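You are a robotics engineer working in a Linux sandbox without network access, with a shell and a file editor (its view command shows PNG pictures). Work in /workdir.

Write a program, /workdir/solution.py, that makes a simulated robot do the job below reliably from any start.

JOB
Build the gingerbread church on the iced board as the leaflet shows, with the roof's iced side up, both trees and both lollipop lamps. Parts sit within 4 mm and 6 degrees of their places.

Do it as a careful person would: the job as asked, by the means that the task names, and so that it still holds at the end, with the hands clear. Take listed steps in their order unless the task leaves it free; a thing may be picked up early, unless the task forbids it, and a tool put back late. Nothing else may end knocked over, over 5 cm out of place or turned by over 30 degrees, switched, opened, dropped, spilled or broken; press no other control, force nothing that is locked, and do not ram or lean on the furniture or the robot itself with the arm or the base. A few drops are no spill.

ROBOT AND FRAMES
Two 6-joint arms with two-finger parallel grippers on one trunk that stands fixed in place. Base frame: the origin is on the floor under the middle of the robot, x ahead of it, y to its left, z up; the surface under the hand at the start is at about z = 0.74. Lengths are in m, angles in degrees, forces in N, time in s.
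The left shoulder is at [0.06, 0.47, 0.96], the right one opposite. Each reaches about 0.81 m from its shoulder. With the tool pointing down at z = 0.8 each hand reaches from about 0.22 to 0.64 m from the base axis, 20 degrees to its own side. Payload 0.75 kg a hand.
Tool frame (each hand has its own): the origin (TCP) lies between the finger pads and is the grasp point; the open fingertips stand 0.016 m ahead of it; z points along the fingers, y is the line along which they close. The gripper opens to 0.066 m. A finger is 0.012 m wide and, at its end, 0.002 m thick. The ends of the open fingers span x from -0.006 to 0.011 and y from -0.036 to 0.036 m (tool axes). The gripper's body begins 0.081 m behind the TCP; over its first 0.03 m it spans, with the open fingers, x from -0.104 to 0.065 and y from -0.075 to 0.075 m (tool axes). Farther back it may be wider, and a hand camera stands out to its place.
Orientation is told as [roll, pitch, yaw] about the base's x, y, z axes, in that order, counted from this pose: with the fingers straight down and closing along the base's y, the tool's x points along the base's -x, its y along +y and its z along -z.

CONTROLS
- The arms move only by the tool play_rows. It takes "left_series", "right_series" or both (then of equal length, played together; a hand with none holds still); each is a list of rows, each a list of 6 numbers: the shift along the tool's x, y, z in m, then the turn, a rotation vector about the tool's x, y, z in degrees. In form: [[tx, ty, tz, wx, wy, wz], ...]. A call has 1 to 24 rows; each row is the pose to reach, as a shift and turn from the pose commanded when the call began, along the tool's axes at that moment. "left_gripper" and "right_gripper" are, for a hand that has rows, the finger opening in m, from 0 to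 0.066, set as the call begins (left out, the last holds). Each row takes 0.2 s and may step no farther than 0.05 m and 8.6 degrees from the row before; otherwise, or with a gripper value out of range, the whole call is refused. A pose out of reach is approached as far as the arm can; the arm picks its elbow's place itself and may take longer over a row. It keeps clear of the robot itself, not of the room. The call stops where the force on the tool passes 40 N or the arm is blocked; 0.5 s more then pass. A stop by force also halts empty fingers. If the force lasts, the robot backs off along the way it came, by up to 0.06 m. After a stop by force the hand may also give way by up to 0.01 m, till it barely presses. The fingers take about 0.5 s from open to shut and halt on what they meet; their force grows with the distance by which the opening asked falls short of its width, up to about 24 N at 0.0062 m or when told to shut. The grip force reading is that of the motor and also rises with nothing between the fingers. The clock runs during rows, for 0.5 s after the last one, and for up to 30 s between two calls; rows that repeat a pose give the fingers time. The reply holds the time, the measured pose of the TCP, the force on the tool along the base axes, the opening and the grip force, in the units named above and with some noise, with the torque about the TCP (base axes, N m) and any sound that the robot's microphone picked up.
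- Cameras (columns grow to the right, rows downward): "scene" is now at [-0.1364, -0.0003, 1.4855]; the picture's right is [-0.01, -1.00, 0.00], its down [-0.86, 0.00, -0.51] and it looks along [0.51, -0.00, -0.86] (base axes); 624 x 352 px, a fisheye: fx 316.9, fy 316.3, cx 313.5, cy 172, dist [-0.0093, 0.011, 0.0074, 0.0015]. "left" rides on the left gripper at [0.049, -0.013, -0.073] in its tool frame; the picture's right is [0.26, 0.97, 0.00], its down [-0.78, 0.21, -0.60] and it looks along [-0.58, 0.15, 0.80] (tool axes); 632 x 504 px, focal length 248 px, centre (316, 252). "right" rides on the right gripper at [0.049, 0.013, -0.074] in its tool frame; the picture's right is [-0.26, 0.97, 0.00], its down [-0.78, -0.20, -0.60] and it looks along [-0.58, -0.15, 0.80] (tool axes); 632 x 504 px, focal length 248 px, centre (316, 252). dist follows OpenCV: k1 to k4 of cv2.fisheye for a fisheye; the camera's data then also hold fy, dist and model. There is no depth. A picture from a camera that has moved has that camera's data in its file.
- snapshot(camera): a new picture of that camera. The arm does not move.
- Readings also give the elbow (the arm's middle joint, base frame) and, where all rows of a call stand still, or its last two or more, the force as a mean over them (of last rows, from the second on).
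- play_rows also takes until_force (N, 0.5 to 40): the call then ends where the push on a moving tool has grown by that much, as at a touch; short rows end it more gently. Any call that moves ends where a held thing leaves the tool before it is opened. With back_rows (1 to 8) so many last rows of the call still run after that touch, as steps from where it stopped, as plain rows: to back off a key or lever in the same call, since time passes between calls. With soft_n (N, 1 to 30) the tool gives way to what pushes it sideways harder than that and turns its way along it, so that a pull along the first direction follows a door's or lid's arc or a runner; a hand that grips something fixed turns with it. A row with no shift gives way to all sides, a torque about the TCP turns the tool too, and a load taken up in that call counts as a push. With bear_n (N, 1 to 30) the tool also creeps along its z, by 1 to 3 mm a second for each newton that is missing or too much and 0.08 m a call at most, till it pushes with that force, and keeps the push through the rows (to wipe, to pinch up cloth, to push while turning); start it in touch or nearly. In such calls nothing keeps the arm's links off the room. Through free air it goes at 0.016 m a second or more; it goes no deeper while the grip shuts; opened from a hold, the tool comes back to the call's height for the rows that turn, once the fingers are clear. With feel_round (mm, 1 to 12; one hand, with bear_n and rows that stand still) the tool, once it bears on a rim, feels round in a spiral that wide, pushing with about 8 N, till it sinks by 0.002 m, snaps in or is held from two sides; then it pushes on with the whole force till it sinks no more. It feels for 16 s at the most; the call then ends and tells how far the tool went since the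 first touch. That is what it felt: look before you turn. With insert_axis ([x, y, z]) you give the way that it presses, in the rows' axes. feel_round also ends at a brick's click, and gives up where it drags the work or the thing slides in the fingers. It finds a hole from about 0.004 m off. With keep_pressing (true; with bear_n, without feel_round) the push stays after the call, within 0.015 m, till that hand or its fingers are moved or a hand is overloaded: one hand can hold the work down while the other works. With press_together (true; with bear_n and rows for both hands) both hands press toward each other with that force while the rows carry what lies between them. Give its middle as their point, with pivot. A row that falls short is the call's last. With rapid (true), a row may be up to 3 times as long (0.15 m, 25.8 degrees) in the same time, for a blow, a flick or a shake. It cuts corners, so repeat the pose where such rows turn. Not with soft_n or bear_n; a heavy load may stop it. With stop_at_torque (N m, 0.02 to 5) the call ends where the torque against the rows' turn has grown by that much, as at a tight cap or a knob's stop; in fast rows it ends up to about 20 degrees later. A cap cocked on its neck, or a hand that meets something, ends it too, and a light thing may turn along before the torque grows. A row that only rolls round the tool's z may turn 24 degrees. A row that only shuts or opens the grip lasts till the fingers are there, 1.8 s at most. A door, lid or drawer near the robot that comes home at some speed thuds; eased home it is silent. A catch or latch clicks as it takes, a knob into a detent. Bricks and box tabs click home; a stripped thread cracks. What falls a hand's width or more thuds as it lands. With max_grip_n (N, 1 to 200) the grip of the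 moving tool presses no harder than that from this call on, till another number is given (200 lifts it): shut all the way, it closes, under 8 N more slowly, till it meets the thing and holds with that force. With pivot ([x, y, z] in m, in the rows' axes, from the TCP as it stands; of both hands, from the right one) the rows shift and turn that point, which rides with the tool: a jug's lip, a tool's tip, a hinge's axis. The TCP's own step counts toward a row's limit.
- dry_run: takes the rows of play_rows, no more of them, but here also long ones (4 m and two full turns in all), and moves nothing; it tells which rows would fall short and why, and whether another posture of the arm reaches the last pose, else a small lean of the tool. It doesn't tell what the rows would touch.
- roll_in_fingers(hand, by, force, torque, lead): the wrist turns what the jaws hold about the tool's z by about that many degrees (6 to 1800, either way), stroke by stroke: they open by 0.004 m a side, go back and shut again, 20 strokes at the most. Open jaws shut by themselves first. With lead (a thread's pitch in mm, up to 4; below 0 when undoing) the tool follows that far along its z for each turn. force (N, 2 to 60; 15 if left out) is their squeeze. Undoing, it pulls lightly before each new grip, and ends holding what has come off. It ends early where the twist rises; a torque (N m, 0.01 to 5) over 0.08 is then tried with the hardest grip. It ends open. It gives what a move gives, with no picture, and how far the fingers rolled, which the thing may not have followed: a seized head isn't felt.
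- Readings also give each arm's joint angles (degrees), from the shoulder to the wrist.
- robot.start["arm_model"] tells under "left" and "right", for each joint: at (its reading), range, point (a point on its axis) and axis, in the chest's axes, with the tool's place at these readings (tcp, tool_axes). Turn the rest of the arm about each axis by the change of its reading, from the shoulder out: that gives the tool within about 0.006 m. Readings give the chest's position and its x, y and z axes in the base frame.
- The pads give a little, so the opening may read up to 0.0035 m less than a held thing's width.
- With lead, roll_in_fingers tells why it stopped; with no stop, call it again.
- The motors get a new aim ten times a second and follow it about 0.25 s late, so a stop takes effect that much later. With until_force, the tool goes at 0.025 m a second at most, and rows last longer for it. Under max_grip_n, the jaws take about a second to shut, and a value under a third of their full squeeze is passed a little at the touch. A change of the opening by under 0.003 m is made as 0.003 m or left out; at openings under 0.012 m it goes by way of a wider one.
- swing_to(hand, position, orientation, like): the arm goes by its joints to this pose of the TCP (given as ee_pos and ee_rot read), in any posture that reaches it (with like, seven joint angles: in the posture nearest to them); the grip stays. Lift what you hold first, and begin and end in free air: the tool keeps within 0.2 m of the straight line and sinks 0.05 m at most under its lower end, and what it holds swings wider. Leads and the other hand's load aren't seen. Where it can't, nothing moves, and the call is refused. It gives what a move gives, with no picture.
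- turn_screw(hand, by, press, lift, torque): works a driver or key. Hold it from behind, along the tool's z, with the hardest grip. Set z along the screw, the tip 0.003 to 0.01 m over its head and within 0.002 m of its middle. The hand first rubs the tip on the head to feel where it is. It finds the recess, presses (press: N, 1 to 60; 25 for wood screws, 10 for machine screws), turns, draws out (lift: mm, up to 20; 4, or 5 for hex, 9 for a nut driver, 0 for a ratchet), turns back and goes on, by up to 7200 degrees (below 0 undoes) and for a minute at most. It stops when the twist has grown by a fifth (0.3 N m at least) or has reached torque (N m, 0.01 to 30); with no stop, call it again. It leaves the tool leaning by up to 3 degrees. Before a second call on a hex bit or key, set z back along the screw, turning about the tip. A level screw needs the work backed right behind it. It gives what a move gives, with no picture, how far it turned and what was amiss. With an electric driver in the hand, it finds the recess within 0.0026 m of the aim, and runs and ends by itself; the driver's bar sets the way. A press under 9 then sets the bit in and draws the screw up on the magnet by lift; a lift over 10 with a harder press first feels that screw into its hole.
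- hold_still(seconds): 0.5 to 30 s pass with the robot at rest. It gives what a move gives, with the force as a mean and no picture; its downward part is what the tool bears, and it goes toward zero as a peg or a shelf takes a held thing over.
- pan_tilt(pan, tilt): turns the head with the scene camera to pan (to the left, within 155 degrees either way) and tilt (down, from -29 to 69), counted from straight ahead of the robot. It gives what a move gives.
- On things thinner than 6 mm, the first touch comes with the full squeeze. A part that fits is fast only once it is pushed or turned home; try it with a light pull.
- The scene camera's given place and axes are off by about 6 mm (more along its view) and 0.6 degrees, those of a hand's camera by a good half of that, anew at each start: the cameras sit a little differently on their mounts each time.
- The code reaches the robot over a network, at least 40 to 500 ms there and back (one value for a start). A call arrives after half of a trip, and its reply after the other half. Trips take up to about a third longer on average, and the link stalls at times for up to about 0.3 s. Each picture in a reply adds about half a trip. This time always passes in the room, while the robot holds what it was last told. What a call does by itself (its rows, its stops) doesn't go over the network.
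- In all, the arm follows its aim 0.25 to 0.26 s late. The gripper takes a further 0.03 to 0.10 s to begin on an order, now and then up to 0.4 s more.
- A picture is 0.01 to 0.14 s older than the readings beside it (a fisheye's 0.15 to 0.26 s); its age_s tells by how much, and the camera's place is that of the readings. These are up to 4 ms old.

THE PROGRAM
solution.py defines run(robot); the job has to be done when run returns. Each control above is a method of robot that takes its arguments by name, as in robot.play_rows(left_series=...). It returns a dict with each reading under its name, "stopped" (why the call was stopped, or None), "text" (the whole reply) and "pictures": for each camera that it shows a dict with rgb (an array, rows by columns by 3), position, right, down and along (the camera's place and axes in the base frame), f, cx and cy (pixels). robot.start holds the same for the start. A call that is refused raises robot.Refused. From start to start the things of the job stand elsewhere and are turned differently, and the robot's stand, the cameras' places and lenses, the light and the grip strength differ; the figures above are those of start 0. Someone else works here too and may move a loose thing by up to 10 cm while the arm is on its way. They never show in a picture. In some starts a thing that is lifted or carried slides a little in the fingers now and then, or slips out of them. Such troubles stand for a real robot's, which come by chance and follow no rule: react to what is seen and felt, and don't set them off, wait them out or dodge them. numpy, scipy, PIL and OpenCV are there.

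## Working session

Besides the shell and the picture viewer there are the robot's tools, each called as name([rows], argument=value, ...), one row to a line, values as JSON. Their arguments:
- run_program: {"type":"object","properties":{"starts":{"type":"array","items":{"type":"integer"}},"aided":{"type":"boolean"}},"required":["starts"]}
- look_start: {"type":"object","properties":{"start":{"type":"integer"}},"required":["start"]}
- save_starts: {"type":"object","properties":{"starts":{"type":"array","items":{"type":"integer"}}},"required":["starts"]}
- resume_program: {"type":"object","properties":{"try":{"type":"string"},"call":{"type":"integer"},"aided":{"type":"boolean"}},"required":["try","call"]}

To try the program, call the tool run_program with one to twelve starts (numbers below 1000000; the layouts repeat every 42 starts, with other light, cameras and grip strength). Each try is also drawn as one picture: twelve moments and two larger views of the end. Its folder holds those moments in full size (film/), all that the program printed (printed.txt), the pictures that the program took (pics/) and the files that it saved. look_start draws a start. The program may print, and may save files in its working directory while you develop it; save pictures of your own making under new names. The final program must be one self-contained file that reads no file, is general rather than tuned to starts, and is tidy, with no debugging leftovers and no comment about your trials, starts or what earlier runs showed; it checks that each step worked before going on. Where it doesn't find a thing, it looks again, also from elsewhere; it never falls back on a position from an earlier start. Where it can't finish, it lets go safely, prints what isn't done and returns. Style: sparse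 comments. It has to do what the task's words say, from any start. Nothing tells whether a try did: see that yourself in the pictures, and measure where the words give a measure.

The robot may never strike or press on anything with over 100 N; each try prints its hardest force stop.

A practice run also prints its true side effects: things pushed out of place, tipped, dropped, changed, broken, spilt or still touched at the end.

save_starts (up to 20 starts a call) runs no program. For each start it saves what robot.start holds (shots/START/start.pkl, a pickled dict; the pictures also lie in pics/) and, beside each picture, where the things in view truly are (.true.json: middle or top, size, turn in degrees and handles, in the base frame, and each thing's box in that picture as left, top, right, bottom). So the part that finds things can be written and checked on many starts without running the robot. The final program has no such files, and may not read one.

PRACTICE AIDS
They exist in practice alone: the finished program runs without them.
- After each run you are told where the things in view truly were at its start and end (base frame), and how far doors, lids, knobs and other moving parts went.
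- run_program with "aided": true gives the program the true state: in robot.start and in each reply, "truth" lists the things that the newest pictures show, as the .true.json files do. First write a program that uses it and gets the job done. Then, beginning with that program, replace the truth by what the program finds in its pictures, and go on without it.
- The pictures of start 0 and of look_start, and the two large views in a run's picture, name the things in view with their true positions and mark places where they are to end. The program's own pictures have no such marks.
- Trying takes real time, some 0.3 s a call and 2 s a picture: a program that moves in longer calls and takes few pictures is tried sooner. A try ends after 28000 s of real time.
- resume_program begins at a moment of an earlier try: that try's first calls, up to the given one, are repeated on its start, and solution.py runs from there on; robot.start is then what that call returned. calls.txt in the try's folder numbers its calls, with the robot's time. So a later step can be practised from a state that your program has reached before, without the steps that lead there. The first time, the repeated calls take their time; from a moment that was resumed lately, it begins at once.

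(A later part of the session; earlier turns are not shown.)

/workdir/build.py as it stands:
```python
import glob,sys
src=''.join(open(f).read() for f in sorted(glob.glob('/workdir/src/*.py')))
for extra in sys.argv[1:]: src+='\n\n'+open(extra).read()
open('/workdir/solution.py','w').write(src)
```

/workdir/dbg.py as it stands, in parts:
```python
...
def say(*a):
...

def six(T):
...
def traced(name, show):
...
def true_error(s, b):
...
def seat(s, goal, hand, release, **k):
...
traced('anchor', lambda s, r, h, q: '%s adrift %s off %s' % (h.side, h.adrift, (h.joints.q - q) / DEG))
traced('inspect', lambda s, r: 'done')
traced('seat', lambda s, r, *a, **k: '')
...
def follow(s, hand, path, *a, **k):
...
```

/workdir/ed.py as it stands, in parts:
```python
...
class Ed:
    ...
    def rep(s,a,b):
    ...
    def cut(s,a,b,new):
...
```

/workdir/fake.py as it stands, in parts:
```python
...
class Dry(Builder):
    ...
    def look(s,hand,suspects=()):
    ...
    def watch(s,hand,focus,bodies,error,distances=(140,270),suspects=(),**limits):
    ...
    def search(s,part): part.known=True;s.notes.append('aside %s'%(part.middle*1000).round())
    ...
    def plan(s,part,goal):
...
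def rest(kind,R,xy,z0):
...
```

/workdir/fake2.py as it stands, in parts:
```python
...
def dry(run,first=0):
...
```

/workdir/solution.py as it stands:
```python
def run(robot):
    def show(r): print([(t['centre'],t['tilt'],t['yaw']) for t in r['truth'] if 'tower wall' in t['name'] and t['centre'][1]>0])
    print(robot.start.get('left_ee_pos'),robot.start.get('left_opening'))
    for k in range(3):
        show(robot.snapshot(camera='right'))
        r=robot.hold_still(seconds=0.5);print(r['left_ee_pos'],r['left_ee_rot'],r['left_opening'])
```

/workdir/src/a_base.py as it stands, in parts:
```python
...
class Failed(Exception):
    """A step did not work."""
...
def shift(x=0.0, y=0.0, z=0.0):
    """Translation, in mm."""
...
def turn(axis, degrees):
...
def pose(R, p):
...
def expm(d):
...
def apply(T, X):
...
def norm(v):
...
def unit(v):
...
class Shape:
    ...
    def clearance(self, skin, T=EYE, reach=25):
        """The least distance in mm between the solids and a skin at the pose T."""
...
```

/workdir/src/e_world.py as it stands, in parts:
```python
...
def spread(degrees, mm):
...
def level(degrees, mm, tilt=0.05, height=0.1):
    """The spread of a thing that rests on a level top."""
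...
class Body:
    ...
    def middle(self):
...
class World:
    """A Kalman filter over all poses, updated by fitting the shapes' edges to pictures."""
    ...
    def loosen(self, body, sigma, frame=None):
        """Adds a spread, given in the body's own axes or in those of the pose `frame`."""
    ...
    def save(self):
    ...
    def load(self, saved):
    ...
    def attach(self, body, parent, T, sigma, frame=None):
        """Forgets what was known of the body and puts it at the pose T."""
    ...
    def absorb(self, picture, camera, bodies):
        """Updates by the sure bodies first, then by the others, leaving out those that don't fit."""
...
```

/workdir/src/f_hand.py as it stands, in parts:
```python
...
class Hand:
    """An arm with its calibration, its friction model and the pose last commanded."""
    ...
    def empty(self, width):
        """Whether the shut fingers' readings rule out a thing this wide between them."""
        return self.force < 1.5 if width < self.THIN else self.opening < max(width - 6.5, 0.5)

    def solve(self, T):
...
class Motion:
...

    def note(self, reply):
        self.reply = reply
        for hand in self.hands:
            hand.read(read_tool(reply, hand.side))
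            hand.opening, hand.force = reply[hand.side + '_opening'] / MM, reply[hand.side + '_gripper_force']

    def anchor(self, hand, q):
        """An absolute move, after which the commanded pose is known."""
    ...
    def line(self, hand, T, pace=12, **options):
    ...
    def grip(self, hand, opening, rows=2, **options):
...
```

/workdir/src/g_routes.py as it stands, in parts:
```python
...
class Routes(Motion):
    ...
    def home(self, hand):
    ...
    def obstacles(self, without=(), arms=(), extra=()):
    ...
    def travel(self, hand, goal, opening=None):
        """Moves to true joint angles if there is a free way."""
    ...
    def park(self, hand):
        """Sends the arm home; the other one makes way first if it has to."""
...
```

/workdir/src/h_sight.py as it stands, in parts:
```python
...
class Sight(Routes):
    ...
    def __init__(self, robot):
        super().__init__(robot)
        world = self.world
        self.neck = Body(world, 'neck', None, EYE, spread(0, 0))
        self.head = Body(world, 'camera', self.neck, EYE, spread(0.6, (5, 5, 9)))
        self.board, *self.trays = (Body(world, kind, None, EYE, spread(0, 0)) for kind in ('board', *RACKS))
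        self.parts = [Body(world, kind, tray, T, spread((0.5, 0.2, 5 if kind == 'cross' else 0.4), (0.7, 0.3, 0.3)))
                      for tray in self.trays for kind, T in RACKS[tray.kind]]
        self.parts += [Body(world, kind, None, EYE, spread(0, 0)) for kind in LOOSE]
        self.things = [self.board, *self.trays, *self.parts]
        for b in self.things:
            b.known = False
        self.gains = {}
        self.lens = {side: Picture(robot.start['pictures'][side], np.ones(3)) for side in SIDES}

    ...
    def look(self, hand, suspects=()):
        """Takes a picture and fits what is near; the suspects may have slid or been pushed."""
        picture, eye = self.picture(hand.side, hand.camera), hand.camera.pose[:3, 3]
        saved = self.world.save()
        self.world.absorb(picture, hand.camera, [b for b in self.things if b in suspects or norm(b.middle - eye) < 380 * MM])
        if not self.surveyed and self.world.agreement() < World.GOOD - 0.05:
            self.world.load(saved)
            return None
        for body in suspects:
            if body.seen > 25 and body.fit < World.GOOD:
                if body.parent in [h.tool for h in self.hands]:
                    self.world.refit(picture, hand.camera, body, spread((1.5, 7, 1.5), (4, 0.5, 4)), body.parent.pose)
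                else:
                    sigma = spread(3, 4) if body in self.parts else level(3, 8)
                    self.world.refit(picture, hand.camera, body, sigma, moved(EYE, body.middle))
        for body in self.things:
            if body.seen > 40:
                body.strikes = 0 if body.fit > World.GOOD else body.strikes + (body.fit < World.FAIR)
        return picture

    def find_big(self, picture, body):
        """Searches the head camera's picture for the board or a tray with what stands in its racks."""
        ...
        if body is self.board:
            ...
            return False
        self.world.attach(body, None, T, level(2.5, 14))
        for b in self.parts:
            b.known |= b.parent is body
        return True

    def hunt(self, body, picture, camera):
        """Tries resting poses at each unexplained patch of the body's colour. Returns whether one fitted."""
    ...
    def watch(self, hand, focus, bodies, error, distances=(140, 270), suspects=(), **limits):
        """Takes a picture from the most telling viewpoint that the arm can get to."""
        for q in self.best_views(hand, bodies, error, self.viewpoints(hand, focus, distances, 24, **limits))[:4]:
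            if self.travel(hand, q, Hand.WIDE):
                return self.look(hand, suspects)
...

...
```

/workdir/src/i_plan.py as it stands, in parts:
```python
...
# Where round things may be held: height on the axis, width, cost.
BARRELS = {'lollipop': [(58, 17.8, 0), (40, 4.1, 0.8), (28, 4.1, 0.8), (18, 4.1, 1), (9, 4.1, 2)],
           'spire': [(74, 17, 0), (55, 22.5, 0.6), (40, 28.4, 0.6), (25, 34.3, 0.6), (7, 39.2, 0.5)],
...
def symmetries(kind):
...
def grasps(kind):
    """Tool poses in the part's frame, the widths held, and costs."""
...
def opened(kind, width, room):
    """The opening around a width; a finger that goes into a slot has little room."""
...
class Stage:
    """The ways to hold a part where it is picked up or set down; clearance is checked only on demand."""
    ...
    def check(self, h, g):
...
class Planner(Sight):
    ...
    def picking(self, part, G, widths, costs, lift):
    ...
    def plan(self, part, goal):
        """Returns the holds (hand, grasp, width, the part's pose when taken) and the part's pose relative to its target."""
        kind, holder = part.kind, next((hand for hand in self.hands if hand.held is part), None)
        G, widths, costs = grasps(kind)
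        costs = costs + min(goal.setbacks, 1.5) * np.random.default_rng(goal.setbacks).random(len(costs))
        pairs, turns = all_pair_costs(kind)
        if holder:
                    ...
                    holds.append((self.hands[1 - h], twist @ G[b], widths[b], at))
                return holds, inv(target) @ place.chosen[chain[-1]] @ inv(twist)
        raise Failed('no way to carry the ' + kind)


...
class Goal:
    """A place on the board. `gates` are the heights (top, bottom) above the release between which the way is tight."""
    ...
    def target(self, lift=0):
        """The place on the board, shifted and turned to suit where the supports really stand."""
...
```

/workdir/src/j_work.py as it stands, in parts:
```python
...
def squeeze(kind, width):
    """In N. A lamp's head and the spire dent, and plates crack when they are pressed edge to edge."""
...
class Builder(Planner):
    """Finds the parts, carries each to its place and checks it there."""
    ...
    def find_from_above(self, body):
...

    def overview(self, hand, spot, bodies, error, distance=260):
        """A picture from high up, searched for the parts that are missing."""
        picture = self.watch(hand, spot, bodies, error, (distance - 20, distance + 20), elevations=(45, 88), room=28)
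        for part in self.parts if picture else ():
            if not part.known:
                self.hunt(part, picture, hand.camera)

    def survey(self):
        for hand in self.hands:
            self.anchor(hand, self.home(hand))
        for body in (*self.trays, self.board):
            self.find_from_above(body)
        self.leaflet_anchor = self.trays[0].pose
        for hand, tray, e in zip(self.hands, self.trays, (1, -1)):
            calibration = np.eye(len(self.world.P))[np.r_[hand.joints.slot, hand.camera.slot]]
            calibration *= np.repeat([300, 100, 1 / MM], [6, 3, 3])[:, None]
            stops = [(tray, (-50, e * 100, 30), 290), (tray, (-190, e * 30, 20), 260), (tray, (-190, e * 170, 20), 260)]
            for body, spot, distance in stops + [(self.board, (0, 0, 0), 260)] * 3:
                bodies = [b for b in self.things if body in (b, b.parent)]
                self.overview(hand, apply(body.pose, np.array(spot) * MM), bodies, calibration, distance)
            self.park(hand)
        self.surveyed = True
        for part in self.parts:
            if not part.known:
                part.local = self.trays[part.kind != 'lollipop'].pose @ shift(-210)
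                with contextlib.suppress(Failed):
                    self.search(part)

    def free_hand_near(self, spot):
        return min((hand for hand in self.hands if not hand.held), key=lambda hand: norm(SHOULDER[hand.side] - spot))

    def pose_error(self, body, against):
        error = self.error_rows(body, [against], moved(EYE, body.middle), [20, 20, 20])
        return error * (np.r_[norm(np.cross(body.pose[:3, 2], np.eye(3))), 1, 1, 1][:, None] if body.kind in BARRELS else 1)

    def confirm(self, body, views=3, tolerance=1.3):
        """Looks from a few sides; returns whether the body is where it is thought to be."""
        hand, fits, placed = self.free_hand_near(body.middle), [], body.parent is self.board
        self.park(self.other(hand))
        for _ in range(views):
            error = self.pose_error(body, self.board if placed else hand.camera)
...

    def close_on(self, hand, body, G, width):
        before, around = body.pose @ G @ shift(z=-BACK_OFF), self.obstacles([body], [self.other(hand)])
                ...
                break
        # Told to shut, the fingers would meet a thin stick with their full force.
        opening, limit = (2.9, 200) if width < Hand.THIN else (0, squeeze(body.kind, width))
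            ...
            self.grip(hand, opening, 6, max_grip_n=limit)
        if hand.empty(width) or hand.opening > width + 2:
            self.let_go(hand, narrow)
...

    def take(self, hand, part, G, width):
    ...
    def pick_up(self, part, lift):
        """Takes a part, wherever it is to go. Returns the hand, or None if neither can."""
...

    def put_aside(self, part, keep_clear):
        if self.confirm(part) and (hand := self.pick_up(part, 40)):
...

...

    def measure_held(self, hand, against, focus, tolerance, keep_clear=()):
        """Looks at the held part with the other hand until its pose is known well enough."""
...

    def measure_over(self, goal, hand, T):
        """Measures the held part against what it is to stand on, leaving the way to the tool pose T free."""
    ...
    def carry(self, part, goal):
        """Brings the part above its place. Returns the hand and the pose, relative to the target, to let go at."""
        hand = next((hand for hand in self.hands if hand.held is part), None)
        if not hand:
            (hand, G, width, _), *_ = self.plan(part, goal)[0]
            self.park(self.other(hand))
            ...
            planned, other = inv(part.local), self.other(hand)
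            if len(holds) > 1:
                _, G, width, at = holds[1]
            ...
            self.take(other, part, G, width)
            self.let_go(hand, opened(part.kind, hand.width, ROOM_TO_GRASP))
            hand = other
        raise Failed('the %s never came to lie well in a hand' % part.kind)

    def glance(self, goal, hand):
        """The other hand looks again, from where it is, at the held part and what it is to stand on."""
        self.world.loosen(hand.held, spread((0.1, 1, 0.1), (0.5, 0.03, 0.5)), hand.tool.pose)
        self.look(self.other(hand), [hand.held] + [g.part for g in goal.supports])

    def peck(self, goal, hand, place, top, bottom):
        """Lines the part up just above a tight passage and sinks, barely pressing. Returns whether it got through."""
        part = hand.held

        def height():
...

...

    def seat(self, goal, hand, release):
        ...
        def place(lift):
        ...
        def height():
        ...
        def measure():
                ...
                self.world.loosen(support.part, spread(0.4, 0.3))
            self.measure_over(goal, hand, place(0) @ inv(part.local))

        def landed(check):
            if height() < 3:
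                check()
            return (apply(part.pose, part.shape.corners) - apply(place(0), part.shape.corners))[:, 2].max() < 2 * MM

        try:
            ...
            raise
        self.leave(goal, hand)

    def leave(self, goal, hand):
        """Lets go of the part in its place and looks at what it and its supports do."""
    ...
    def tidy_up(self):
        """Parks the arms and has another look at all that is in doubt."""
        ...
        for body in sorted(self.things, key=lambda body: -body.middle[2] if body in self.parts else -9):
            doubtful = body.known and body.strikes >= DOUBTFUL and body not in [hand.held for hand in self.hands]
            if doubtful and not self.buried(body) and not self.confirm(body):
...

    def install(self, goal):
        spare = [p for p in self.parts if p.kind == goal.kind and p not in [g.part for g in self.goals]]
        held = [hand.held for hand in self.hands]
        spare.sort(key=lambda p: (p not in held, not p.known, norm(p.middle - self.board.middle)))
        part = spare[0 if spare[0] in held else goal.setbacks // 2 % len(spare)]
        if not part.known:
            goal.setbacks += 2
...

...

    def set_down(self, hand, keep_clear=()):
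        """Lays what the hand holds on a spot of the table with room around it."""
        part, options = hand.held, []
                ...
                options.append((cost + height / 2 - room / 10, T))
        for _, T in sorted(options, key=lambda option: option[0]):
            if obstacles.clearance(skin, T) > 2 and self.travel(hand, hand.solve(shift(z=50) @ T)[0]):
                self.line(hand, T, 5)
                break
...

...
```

```bash
cd /workdir && cp -r src bak/src_057 && cat fake.py | head -60 && cat > tmp/lol3.py <<'EOF'
import sys;sys.path.insert(0,'/workdir')
from fake2 import *
def full(st):
    for h,g in zip(*np.nonzero(np.isfinite(st.costs))): st.check(h,g)
    return st.costs
G,widths,costs=grasps('lollipop');k=widths>6;G,widths,costs=G[k],widths[k],costs[k]
run=sys.argv[1]
B=dry(run,18);places=[]
print(B.board.pose[:3,3],B.trays[0].pose[:3,3],B.trays[1].pose[:3,3])
for goal in B.goals[18:]:
    S=symmetries('lollipop');target=B.board.pose@goal.target();rel=np.array([R@t for R,_ in goal.releases for t in S])
    places.append(full(Stage(B.hands,target@rel,2*costs,G,widths,[opened('lollipop',w,ROOM_TO_LET_GO) for w in widths],goal.hover,B.obstacles(B.parts[-2:]))))
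    for h in (0,1):
        ok=np.isfinite(places[-1][h]);ang=np.degrees(np.arccos(-G[:,2,2])).round()*np.sign(G[:,2,0]+1e-9)
        print(goal.at[:3,3],h,{int(a):round(float(places[-1][h][ang==a].min()),1) for a in sorted(set(ang[ok]))})
p=B.parts[-1];L=B.trays[0].pose[:2,3];R=B.trays[1].pose[:2,3]
for spot in ([.33,L[1]+.29],[.45,L[1]+.29],[.53,B.board.pose[1,3]+.08],[.53,B.board.pose[1,3]-.05],[.33,R[1]-.30],[.45,R[1]-.3]):
    row=[]
    for a in range(0,360,30):
        p.local=rest('lollipop',turn('z',a)@turn('y',83),np.array(spot),.740);p.local[:2,3]-=p.middle[:2]-spot
        c=full(B.picking(p,G,widths,0.7*costs,40));row.append('%4.0f'%max((c+pl).min() for pl in places))
    print(np.round(spot,2),*row,flush=True)
EOF
(python3 tmp/lol3.py 050_start45 & python3 tmp/lol3.py 050_start70 > tmp/o1.txt & python3 tmp/lol3.py 050_start81 > tmp/o2.txt; wait; cat tmp/o1.txt tmp/o2.txt); nproc
```

```text
"""Kinematic stand-in for the robot, with vision replaced by the truth: tests planning only."""
from dev import *
import warnings;warnings.simplefilter("ignore")
class Fake:
    class Refused(Exception): pass
    def __init__(s,n):
        s.start=start(n);s.T={d:read_tool(s.start,d) for d in SIDES};s.open={d:.066 for d in SIDES};s.calls=0;s.rows=0;s.width=6
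    def reply(s):
        r={'stopped':None,'text':''};s.calls+=1
        for d in SIDES:
            r[d+'_ee_pos']=s.T[d][:3,3].tolist();r[d+'_ee_rot']=Rotation.from_matrix((s.T[d]@DOWN)[:3,:3]).as_euler('xyz',degrees=True).tolist();r[d+'_opening']=s.open[d];r[d+'_gripper_force']=5
        return r
    def pan_tilt(s,**k): return s.reply()
    def swing_to(s,hand,position,orientation,like):
        s.T[hand]=pose(Rotation.from_euler('xyz',orientation,degrees=True).as_matrix(),position)@DOWN;return s.reply()
    def play_rows(s,**k):
        for d in SIDES:
            if d+'_series' in k:
                R=np.array(k[d+'_series']);P=[EYE]+[expm(np.r_[r[3:]*DEG,r[:3]]) for r in R];s.rows+=len(R)
                for a,b in zip(P,P[1:]):
                    mm,dg=apart(a,b);assert mm<50 and dg<8.6,(mm,dg)
                s.T[d]=s.T[d]@P[-1]
                if d+'_gripper' in k: s.open[d]=k[d+'_gripper'] or (s.width-2)*MM
        return s.reply()
LAY=pickle.load(open('tmp/loose.pkl','rb')) if os.path.exists('tmp/loose.pkl') else {}
class Dry(Builder):
    def __init__(s,n):
        super().__init__(Fake(n));s.n=n;s.notes=[];s.looks=0
        for h in s.hands: h.lead[:]=0;h.learn=lambda *a:None
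    def survey(s):
        L=true_layout(s.n)
        for h in s.hands: s.anchor(h,s.home(h))
        for b in [s.board]+s.trays: s.world.attach(b,None,L[b.kind],level(.3,1))
        for b in s.parts: b.known=b.parent is not None
        for b,T in zip(s.parts[-4:],loose_poses(s.n,L)): s.world.attach(b,None,T,level(1,1))
        s.leaflet_anchor=s.trays[0].pose;s.surveyed=True
    def look(s,hand,suspects=()):
        s.looks+=1
        for b in s.things: b.fit,b.seen=.8,100
        return True
    def watch(s,hand,focus,bodies,error,distances=(140,270),suspects=(),**limits):
        v=s.viewpoints(hand,focus,distances,3,**limits)
        if not any(s.travel(hand,q,66) for q in v): s.notes.append('noview')
        s.world.P*=1e-3
        return s.look(hand)
    def search(s,part): part.known=True;s.notes.append('aside %s'%(part.middle*1000).round())
    def close_on(s,hand,body,G,width): s.robot.width=width;super().close_on(hand,body,G,width)
    def plan(s,part,goal):
        t=time.time();holds,rel=super().plan(part,goal)
        if part.parent not in [h.tool for h in s.hands]: s.notes.append(''.join(h[0].side[0].upper() for h in holds)+('(%.0f)'%(time.time()-t) if time.time()-t>5 else ''))
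        return holds,rel
def rest(kind,R,xy,z0):
    T=R.copy();T[:3,3]=np.r_[xy,z0-apply(R,SHAPES[kind].corners)[:,2].min()];return T
def loose_poses(n,L):
    out=[L['right tray']@shift(-230,-20,6),L['right tray']@shift(-230,-110,0)];rng=np.random.default_rng(n)
    if n%42 in (11,18,20,28,41): out[1]=L['right tray']@rest('spire',turn('z',rng.uniform(0,360))@turn('y',99),[-.23,-.11],0)
    lol=LAY[n%42][:2];out+=lol
    for x in (-145,-210)[:2-len(lol)]: out.append(L['left tray']@shift(x,0,0))
    return out
if __name__=='__main__':
[0.35 0.03 0.75] [0.45 0.23 0.75] [ 0.5  -0.17  0.75]
[-0.05 -0.07  0.  ] 0 {-45: 2.1, -30: 0.6, -15: 0.2, 0: 0.8, 15: 0.2, 30: 0.5}
[-0.05 -0.07  0.  ] 1 {-45: 16.1, -30: 0.6, -15: 0.4, 0: 2.6, 15: 0.4, 30: 0.6}
[-0.11 -0.07  0.  ] 0 {-60: 1.0, -45: 0.6, -30: 0.6, -15: 0.2, 0: 0.2, 15: 0.2, 30: 1.0, 45: 0.6, 60: 1.0}
[-0.11 -0.07  0.  ] 1 {-45: 4.1, -30: 1.0, 30: 2.4}
[0.33 0.52]    6    6    6    5  inf  inf  inf  inf  inf   12    6   32
[0.45 0.52]    8    7    6    4    4    6    8   33    6   27    6    7
[0.53 0.11]  inf  inf  inf  inf    7  inf  inf  inf  inf  inf  inf  inf
[ 0.53 -0.02]  inf  inf  inf  inf  inf  inf  inf  inf  inf  inf  inf  inf
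[ 0.33 -0.47]   17   19   37   17  inf  inf  inf  inf  inf    6    6   17
[ 0.45 -0.47]   19   18  inf   26   24   18   20   18    5    4    5   18
[0.4  0.03 0.75] [0.51 0.23 0.75] [ 0.53 -0.16  0.75]
[-0.05 -0.07  0.  ] 0 {-75: 4.0, -60: 3.1, -45: 0.8, -30: 0.4, -15: 0.2, 0: 0.8, 15: 0.2, 30: 0.5, 45: 3.7, 60: 4.0}
[-0.05 -0.07  0.  ] 1 {-60: 7.0, -45: 0.8, -30: 0.4, -15: 0.6, 15: 0.7, 30: 0.6}
[-0.11 -0.07  0.  ] 0 {-75: 9.5, -60: 0.8, -45: 0.8, -30: 0.4, -15: 0.2, 0: 0.2, 15: 0.2, 30: 0.6, 45: 0.6, 60: 1.0}
[-0.11 -0.07  0.  ] 1 {-60: 11.1, -45: 1.4, -30: 1.2, 30: 2.3}
[0.33 0.52]    3    3    3    3    5   10  inf   10    6    5    3    6
[0.45 0.52]    5    5    4    3    3    3    5    6    5    5    5    4
[0.53 0.11]  inf   42    9    4   39  inf  inf  inf  inf  inf  inf  inf
[ 0.53 -0.02]  inf  inf  inf  inf  inf  inf  inf  inf  inf  inf  inf  inf
[ 0.33 -0.46]    4    4   10    4  inf  inf  inf  inf  inf    4    4    4
[ 0.45 -0.46]    6    7   30   10    4   14   11    4    4    4    4    5
[0.35 0.18 0.75] [0.51 0.38 0.75] [ 0.54 -0.02  0.75]
[-0.05 -0.07  0.  ] 0 {-45: 1.0, -30: 0.6, -15: 0.2, 0: 0.8, 15: 0.2, 30: 0.4}
[-0.05 -0.07  0.  ] 1 {-45: 4.8}
[-0.11 -0.07  0.  ] 0 {-60: 2.0, -45: 0.7, -30: 0.6, -15: 0.2, 0: 0.2, 15: 0.2, 30: 0.5, 45: 0.6, 60: 1.5}
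[-0.11 -0.07  0.  ] 1 {}
[0.33 0.67]    4    4    4    4    4  inf  inf  inf  inf   17    4    4
[0.45 0.67]  inf  inf  inf    4    4    3    4   11   19    4   30    5
[0.53 0.26]  inf  inf  inf   19    4  inf  inf  inf  inf  inf  inf  inf
[0.53 0.13]  inf  inf  inf    4  inf  inf  inf  inf  inf  inf  inf  inf
[ 0.33 -0.32]  inf  inf  inf  inf  inf  inf  inf  inf  inf  inf  inf  inf
[ 0.45 -0.32]  inf  inf  inf  inf  inf  inf  inf  inf  inf  inf  inf  inf
2
```

```bash
cd /workdir && grep -h ' truth ' runs/051_start45/log.txt runs/051_start47/log.txt | grep -o "{'name': 'lollipop[^}]*}" | cut -c1-260; sed -n 1,12p src/a_base.py; cat ed.py; grep -n "plan\b\|\.plan(" dbg.py fake.py
```

```text
{'name': 'lollipop', 'centre': [0.293, 0.142, 0.784], 'size': [0.018, 0.018, 0.069], 'yaw': 19.0, 'tilt': 0, 'foot_top_z': [0.75, 0.819]}
{'name': 'lollipop', 'centre': [0.293, 0.142, 0.784], 'size': [0.018, 0.018, 0.069], 'yaw': 19.0, 'tilt': 0, 'foot_top_z': [0.75, 0.819]}
{'name': 'lollipop', 'centre': [0.293, 0.142, 0.784], 'size': [0.018, 0.018, 0.069], 'yaw': 19.0, 'tilt': 0, 'foot_top_z': [0.75, 0.819]}
{'name': 'lollipop', 'centre': [0.292, 0.082, 0.784], 'size': [0.018, 0.018, 0.069], 'yaw': -15.0, 'tilt': 3, 'foot_top_z': [0.749, 0.82]}
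{'name': 'lollipop', 'centre': [0.433, 0.029, 0.784], 'size': [0.018, 0.018, 0.069], 'yaw': -102.0, 'tilt': 3, 'foot_top_z': [0.749, 0.819]}
{'name': 'lollipop', 'centre': [0.433, 0.029, 0.784], 'size': [0.018, 0.018, 0.069], 'yaw': -102.0, 'tilt': 3, 'foot_top_z': [0.749, 0.819]}
{'name': 'lollipop', 'centre': [0.43, 0.088, 0.784], 'size': [0.018, 0.018, 0.069], 'yaw': 107.0, 'tilt': 0, 'foot_top_z': [0.75, 0.819]}
"""Builds the gingerbread church: model-based vision, a two-arm grasp planner and a joint-space servo."""
import contextlib
import functools
import itertools

import cv2
import numpy as np
from scipy.linalg import block_diag
from scipy.sparse.csgraph import shortest_path
from scipy.spatial.transform import Rotation

DEG, MM = np.pi / 180, 1e-3
"""Small editing helper: with Ed('j') as e: e.rep(a,b); e.cut(a,b,new)"""
import glob
class Ed:
    def __init__(s,k): s.f=k if '.' in k else glob.glob('/workdir/src/%s_*.py'%k)[0]; s.s=open(s.f).read()
    def __enter__(s): return s
    def __exit__(s,t,*a):
        if t is None: open(s.f,'w').write(s.s)
    def rep(s,a,b):
        assert s.s.count(a)==1,(s.s.count(a),a); s.s=s.s.replace(a,b)
    def cut(s,a,b,new):
        i=s.s.index(a); j=s.s.index(b,i) if b else len(s.s); s.s=s.s[:i]+new+s.s[j:]
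dbg.py:141:traced('plan', lambda s, r, part, goal: ' > '.join('%s %s dir %s' % (h.side[0], (G[:3, 3] / MM).round(0), G[:3, 2]) for h, G, w, at in r[0]) + ' release ' + six(r[1]))
fake.py:48:    def plan(s,part,goal):
fake.py:49:        t=time.time();holds,rel=super().plan(part,goal)
```

```bash
cd /workdir && python3 - <<'EOF'
from ed import Ed
with Ed('a') as e:
    e.rep("import itertools\n","import itertools\nimport types\n")
with Ed('f') as e:
    e.rep("return self.force < 1.5 if","return self.force < 0.8 if")
    e.rep('''    def note(self, reply):''','''    def holder(self, part):
        return next((hand for hand in self.hands if hand.held is part), None)

    def note(self, reply):''')
with Ed('h') as e:
    e.rep("        self.gains = {}\n","        self.gains, self.roughly_known = {}, set()\n")
    e.rep('''        saved = self.world.save()
        self.world.absorb(picture, hand.camera, [b for b in self.things if b in suspects or norm(b.middle - eye) < 380 * MM])
''','''        near = [b for b in self.things if norm(b.middle - eye) < 380 * MM and not {b, b.parent} & self.roughly_known]
        saved = self.world.save()
        self.world.absorb(picture, hand.camera, [b for b in self.things if b in suspects or b in near])
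''')
    e.rep('''        self.world.attach(body, None, T, level(2.5, 14))
''','''        self.world.attach(body, None, T, level(2.5, 14))
        self.roughly_known.add(body)  # A glimpse of its corner would be matched wrongly.
''')
    e.rep('''        """Takes a picture from the most telling viewpoint that the arm can get to."""
''','''        """Takes a picture from the most telling viewpoint that the arm can get to."""
        self.roughly_known -= set(bodies)
''')
with Ed('i') as e:
    e.rep("[(58, 17.8, 0), (40, 4.1, 0.8), (28, 4.1, 0.8), (18, 4.1, 1), (9, 4.1, 2)]","[(58, 17.8, 0), (40, 4.1, 14), (28, 4.1, 14), (18, 4.1, 15)]")
    e.rep('''        """Returns the holds (hand, grasp, width, the part's pose when taken) and the part's pose relative to its target."""
        kind, holder = part.kind, next((hand for hand in self.hands if hand.held is part), None)
        G, widths, costs = grasps(kind)
        costs = costs + min(goal.setbacks, 1.5) * np.random.default_rng(goal.setbacks).random(len(costs))
''','''        """Returns the holds (hand, grasp, width, the part's pose when taken), the pose to let go at, and the cost."""
        kind, holder = part.kind, self.holder(part)
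        G, widths, costs = grasps(kind)
        jitter = min(goal.setbacks, 1.5) * np.random.default_rng(goal.setbacks).random(len(costs))
        costs = np.where(widths < Hand.THIN, np.inf, costs + jitter)
''')
    e.rep('''                return holds, inv(target) @ place.chosen[chain[-1]] @ inv(twist)
        raise Failed('no way to carry the ' + kind)
''','''                return holds, inv(target) @ place.chosen[chain[-1]] @ inv(twist), pick.costs[chain[0]] + place.costs[chain[-1]]
        return [], None, np.inf
''')
with Ed('j') as e:
    e.cut('''    def overview(self''','''    def free_hand_near''','''    def overview(self, hand, spot, bodies, error, distance=260):
        """A picture from high up, searched for the parts that are missing. Returns whether it fitted."""
        picture = self.watch(hand, spot, bodies, error, (distance - 20, distance + 20), elevations=(45, 88), room=28)
        for part in self.parts if picture else ():
            if not part.known:
                self.hunt(part, picture, hand.camera)
        return bool(picture)

    def calibrate(self, hand, tray):
        """Looks at a tray and at the board from three sides each. Returns whether the pictures agree."""
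        outward = 1 if hand.side == 'left' else -1
        error = np.eye(len(self.world.P))[np.r_[hand.joints.slot, hand.camera.slot]]
        error *= np.repeat([300, 100, 1 / MM], [6, 3, 3])[:, None]
        tours = {tray: [(-50, 100, 30, 290), (-190, 30, 20, 260), (-190, 170, 20, 260)], self.board: [(0, 0, 0, 260)] * 3}
        for body, stops in tours.items():
            bodies = [b for b in self.things if body in (b, b.parent)]
            fitted = [self.overview(hand, apply(body.pose, np.array([x, outward * y, z]) * MM), bodies, error, distance)
                      for x, y, z, distance in stops]
            if sum(fitted) < 2:
                return False
        return True

    def survey(self):
        for hand in self.hands:
            self.anchor(hand, self.home(hand))
        for body in (*self.trays, self.board):
            self.find_from_above(body)
        self.leaflet_anchor = self.trays[0].pose
        for hand, tray in zip(self.hands, self.trays):
            saved = self.world.save()
            for _ in range(4):
                if self.calibrate(hand, tray):
                    break
                self.world.load(saved)
                for body in (tray, self.board):
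                    self.find_from_above(body)
            else:
                raise Failed("the %s camera's pictures do not agree" % hand.side)
            self.park(hand)
        self.surveyed = True
        for part in self.parts:
            if not part.known:
                part.local = self.trays[part.kind != 'lollipop'].pose @ shift(-210)
                with contextlib.suppress(Failed):
                    self.search(part)

''')
    e.cut('''        # Told to shut''','''        if hand.empty(width) or''','''        if width < Hand.THIN:
            self.pinch(hand, width)
        else:
            self.grip(hand, 0, 6, max_grip_n=squeeze(body.kind, width))
''')
    e.rep('''    def close_on(self''','''    def pinch(self, hand, width):
        """Asks for a stick's very width until the fingers catch it; asked for less, they would crush it."""
        for _ in range(14):
            self.grip(hand, width + 0.1, 5, max_grip_n=200)
            if not hand.empty(width):
                return
            self.grip(hand, self.rng.uniform(9, 14), 3)

    def close_on(self''')
    e.cut('''    def put_aside(self''','''    def measure_held''','''    def put_aside(self, part, keep_clear=(), goal=None):
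        """Lays a part on the open table and finds it there. Returns whether it could be picked up."""
        hand = self.holder(part)
        if not hand and self.confirm(part) and (hand := self.pick_up(part, 40)):
            self.line(hand, shift(z=40) @ hand.tool.pose, 7)
        if hand:
            self.set_down(hand, keep_clear, goal)
            self.search(part)
        return bool(hand)

    def let_go(self, hand, opening):
        self.follow(hand, [hand.q])  # An arm that still presses would spring aside.
        if hand.held:
            self.grip(hand, hand.width + 3.2, 4)  # Between close fingers it cannot start to topple.
        self.grip(hand, opening, 3)
        hand.held = None
        self.line(hand, hand.tool.pose @ shift(z=-BACK_OFF), 7)

''')
    e.cut('''        hand = next((hand for hand in self.hands if hand.held is part), None)
        if not hand:
            (hand, G''','''            if len(holds) > 1:''','''        for k in range(8):
            if hand := self.holder(part):
                self.park(self.other(hand))
            holds, release, cost = self.plan(part, goal)
            awkward = not holds or part.kind == 'lollipop' and cost > 16 and not k
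            if awkward and part.kind in BARRELS and self.put_aside(part, goal=goal):
                continue
            if not holds:
                raise Failed('no way to carry the ' + part.kind)
            if not hand:
                hand, G, width, _ = holds[0]
                self.park(self.other(hand))
                self.take(hand, part, G, width)
                self.line(hand, shift(z=40) @ hand.tool.pose, 7)
                continue
            planned, other = inv(part.local), self.other(hand)
''')
    e.rep('''            self.let_go(hand, opened(part.kind, hand.width, ROOM_TO_GRASP))
            hand = other
''','''            self.let_go(hand, opened(part.kind, hand.width, ROOM_TO_GRASP))
''')
    e.cut('''    def glance(self''','''    def peck(self''','''    def glance(self, goal, hand):
        """The other hand looks again, from where it is. Returns whether nothing speaks against the held part's pose."""
        self.world.loosen(hand.held, spread((0.1, 1, 0.1), (0.5, 0.03, 0.5)), hand.tool.pose)
        self.look(self.other(hand), [hand.held] + [g.part for g in goal.supports])
        return hand.held.seen <= 25 or hand.held.fit > World.FAIR

''')
    e.rep('''            self.measure_over(goal, hand, place(0) @ inv(part.local))

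        def landed(check):
            if height() < 3:
                check()
            return (apply(part.pose, part.shape.corners) - apply(place(0), part.shape.corners))[:, 2].max() < 2 * MM
''','''            self.measure_over(goal, hand, place(0) @ inv(part.local))
            return True

        def landed(check):
            return (height() < 3 and check()
                    and (apply(part.pose, part.shape.corners) - apply(place(0), part.shape.corners))[:, 2].max() < 2 * MM)
''')
    e.rep('''            raise
        self.leave(goal, hand)
''','''            raise
        if part.kind == 'lollipop':
            self.lean(goal, hand)
        self.leave(goal, hand)

    def lean(self, goal, hand, degrees=3.2, mm=0.9, height=0):
        """Rests a lamp against its socket's rim; left to topple, it would wedge at a much wider angle."""
        part, foot = hand.held, (self.board.pose @ goal.target())[:3, 3]
        way = unit(np.cross(hand.tool.pose[:3, 1], [0, 0, 1]))
        axis = [0, 0, 1] + degrees * DEG * way
        tipped = expm(np.r_[np.cross(part.pose[:3, 2], unit(axis)), 0, 0, 0]) @ part.pose
        tipped[:3, 3] = foot + mm * MM * way
        for lift in (2, height):
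            self.line(hand, shift(z=lift) @ tipped @ inv(part.local), 1)
''')
    e.rep("    def set_down(self, hand, keep_clear=()):\n        \"\"\"Lays what the hand holds on a spot of the table with room around it.\"\"\"",
          "    def set_down(self, hand, keep_clear=(), goal=None):\n        \"\"\"Lays what the hand holds on a spot of the table with room around it, ready to be taken to the goal.\"\"\"")
    e.rep('''        for _, T in sorted(options, key=lambda option: option[0]):
            if obstacles.clearance(skin, T) > 2 and self.travel(hand, hand.solve(shift(z=50) @ T)[0]):
''','''        free = (T for _, T in sorted(options, key=lambda option: option[0]) if obstacles.clearance(skin, T) > 2)
        spots = list(itertools.islice(free, 14))
        if goal:
            spots.sort(key=lambda T: self.plan(types.SimpleNamespace(kind=part.kind, parent=None, pose=T @ part.local), goal)[2])
        for T in spots:
            if self.travel(hand, hand.solve(shift(z=50) @ T)[0]):
''')
    e.rep('''                else:
                    self.find_from_above(body)
                    self.confirm(body)
''','''                elif body is self.board or any(part.parent is body for part in self.parts):
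                    saved = self.world.save()
                    self.find_from_above(body)
                    if not self.confirm(body):
                        self.world.load(saved)
''')
    e.rep("body not in [hand.held for hand in self.hands]","not self.holder(body)")
    e.rep('''        held = [hand.held for hand in self.hands]
        spare.sort(key=lambda p: (p not in held, not p.known, norm(p.middle - self.board.middle)))
        part = spare[0 if spare[0] in held else goal.setbacks // 2 % len(spare)]
''','''        spare.sort(key=lambda p: (not self.holder(p), not p.known, norm(p.middle - self.board.middle)))
        part = spare[0 if self.holder(spare[0]) else goal.setbacks // 2 % len(spare)]
''')
with Ed('dbg.py') as e:
    e.rep("lambda s, r, part, goal: ' > '.join(","lambda s, r, part, goal: '' if not isinstance(part, Body) else 'NONE' if not r[0] else ' > '.join(")
    e.rep("+ ' release ' + six(r[1]))","+ ' release ' + six(r[1]) + ' cost %.1f' % r[2])")
    e.rep("traced('inspect'","traced('calibrate', lambda s, r, *a: str(r))\ntraced('put_aside', lambda s, r, *a, **k: str(r))\ntraced('inspect'")
with Ed('fake.py') as e:
    e.cut("        t=time.time();holds,rel=super","def rest(","""        t=time.time();holds,rel,c=super().plan(part,goal)
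        if isinstance(part,Body) and part.parent not in [h.tool for h in s.hands]: s.notes.append(''.join(h[0].side[0].upper() for h in holds)+'%.0f'%c+('(%.0fs)'%(time.time()-t) if time.time()-t>5 else ''))
        return holds,rel,c
""")
    e.rep("def search(s,part): part.known=True;","def search(s,part): part.known=True;part.local=shift(z=-2.5)@part.local;")
    e.rep("s.open[d]=k[d+'_gripper'] or","s.open[d]=k[d+'_gripper'] or")
EOF
python3 build.py && (timeout 550 python3 fake2.py 18 050_start45 050_start47 050_start48 050_start52 050_start53 050_start56 > tmp/o1.txt 2>&1 & timeout 550 python3 fake2.py 18 050_start60 050_start62 050_start70 050_start80 050_start81 > tmp/o2.txt 2>&1; wait; cat tmp/o1.txt tmp/o2.txt)
```

```text
050_start45 3 [-193.  -13.    8.] [-118.   -9.    9.] inf aside [484. 520. 747.] L7 noview inf aside [370. 525. 750.] L3 33s
050_start47 5 [-171.   -4.    7.] [-210.   -1.   34.] inf aside [357. 647. 747.] L3 L1 14s
050_start48 6 [-174.  106.    6.] [ 52. 277.  -1.] L6 inf aside [537. 519. 747.] L3 11s
050_start52 10 [-187.  -13.    9.] [-134.  297.   -1.] inf aside [477. 626. 751.] L37 noview L11 18s
050_start53 11 [-178.   98.    6.] [-211.  239.   -1.] L5 L7 4s
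050_start56 14 [ 36. 298.  -2.] [-191.  229.    2.] inf aside [385. 478. 750.] inf aside [373. 477. 750.] LR5 L3 33s
050_start60 18 [-113.  -20.    2.] [-187.  162.    6.] L6 inf aside [457. 625. 747.] L3 13s
050_start62 20 [-25. 237.   6.] [-225.   31.    8.] L11 inf aside [555. 633. 749.] L3 17s
050_start70 28 [-165.  -10.    8.] [-212.  -39.    4.] L40 aside [480. 541. 751.] L1 noview L38 aside [468. 536. 751.] L1 30s
050_start80 38 [-170.  302.   -2.] [-181.  -23.    7.] inf aside [438. 612. 749.] L2 L3 16s
050_start81 39 [-190.   -1.    6.] [-207.  165.    6.] inf aside [422. 672. 747.] L4 noview inf aside [450. 679. 747.] L3 24s
```

```bash
cd /workdir && python3 - <<'EOF'
from ed import Ed
with Ed('i') as e:
    e.rep('''                return holds, inv(target) @ place.chosen[chain[-1]] @ inv(twist), pick.costs[chain[0]] + place.costs[chain[-1]]
''','''                cost = pick.costs[chain[0]] + 12 * len(steps) + place.costs[chain[-1]]
                return holds, inv(target) @ place.chosen[chain[-1]] @ inv(twist), cost
''')
with Ed('dbg.py') as e:
    e.rep("traced('inspect'","traced('watch', lambda s, r, *a, **k: '' if r else 'NOVIEW')\ntraced('inspect'")
EOF
cat > tmp/lean.py <<'EOF'
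STRATS = [None, (3.2, 0.9, 0), (3.2, 0.9, 1.2), (3.2, 1.6, 0), (4.2, 0.9, 0), (3.2, 0.9, -1)]
inner_lean, inner_leave, COUNT = Builder.lean, Builder.leave, [0]


def lean(s, goal, hand):
    COUNT[0] += 1
    s.strat = (COUNT[0] + int(abs(s.board.pose[1, 3]) * 1e4)) % len(STRATS)
    if STRATS[s.strat]:
        inner_lean(s, goal, hand, *STRATS[s.strat])


def leave(s, goal, hand):
    part = hand.held
    way = unit(np.cross(hand.tool.pose[:3, 1], [0, 0, 1]))
    foot = (s.board.pose @ goal.target())[:3, 3]
    frame = np.c_[way, np.cross([0, 0, 1], way), [0, 0, 1]]
    before = (part.pose[:3, 3] - foot) @ frame / MM, (part.pose[:3, 2] @ frame)[:2] / DEG
    inner_leave(s, goal, hand)
    t = true_error(s, part)
    s.world.loosen(part, spread(3, 1))
    s.confirm(part)
    t = t if 'tilt' in t else true_error(s, part)
    say('RESULT', s.strat, 'before', *before, 'after', (part.pose[:3, 2] @ frame)[:2] / DEG, 'true', t)


def inspect(s):
    for k in range(10):
        goal = s.goals[k % 2]
        try:
            s.tidy_up()
            release = goal.releases[0][0]
            if goal.part and s.confirm(goal.part) and (hand := s.pick_up(goal.part, 24)):
                s.seat(goal, hand, release)
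        except Failed as e:
            say('PROBLEM', e)
    raise SystemExit


Builder.lean, Builder.leave, Builder.inspect = lean, leave, inspect
Goal.crooked = lambda s: False
EOF
python3 mk.py skip=0,1,2,3,4,5,6,7,8,9,10,11,12,13,14,15,16,17 extra=tmp/lean.py
```

```text
(no output)
```

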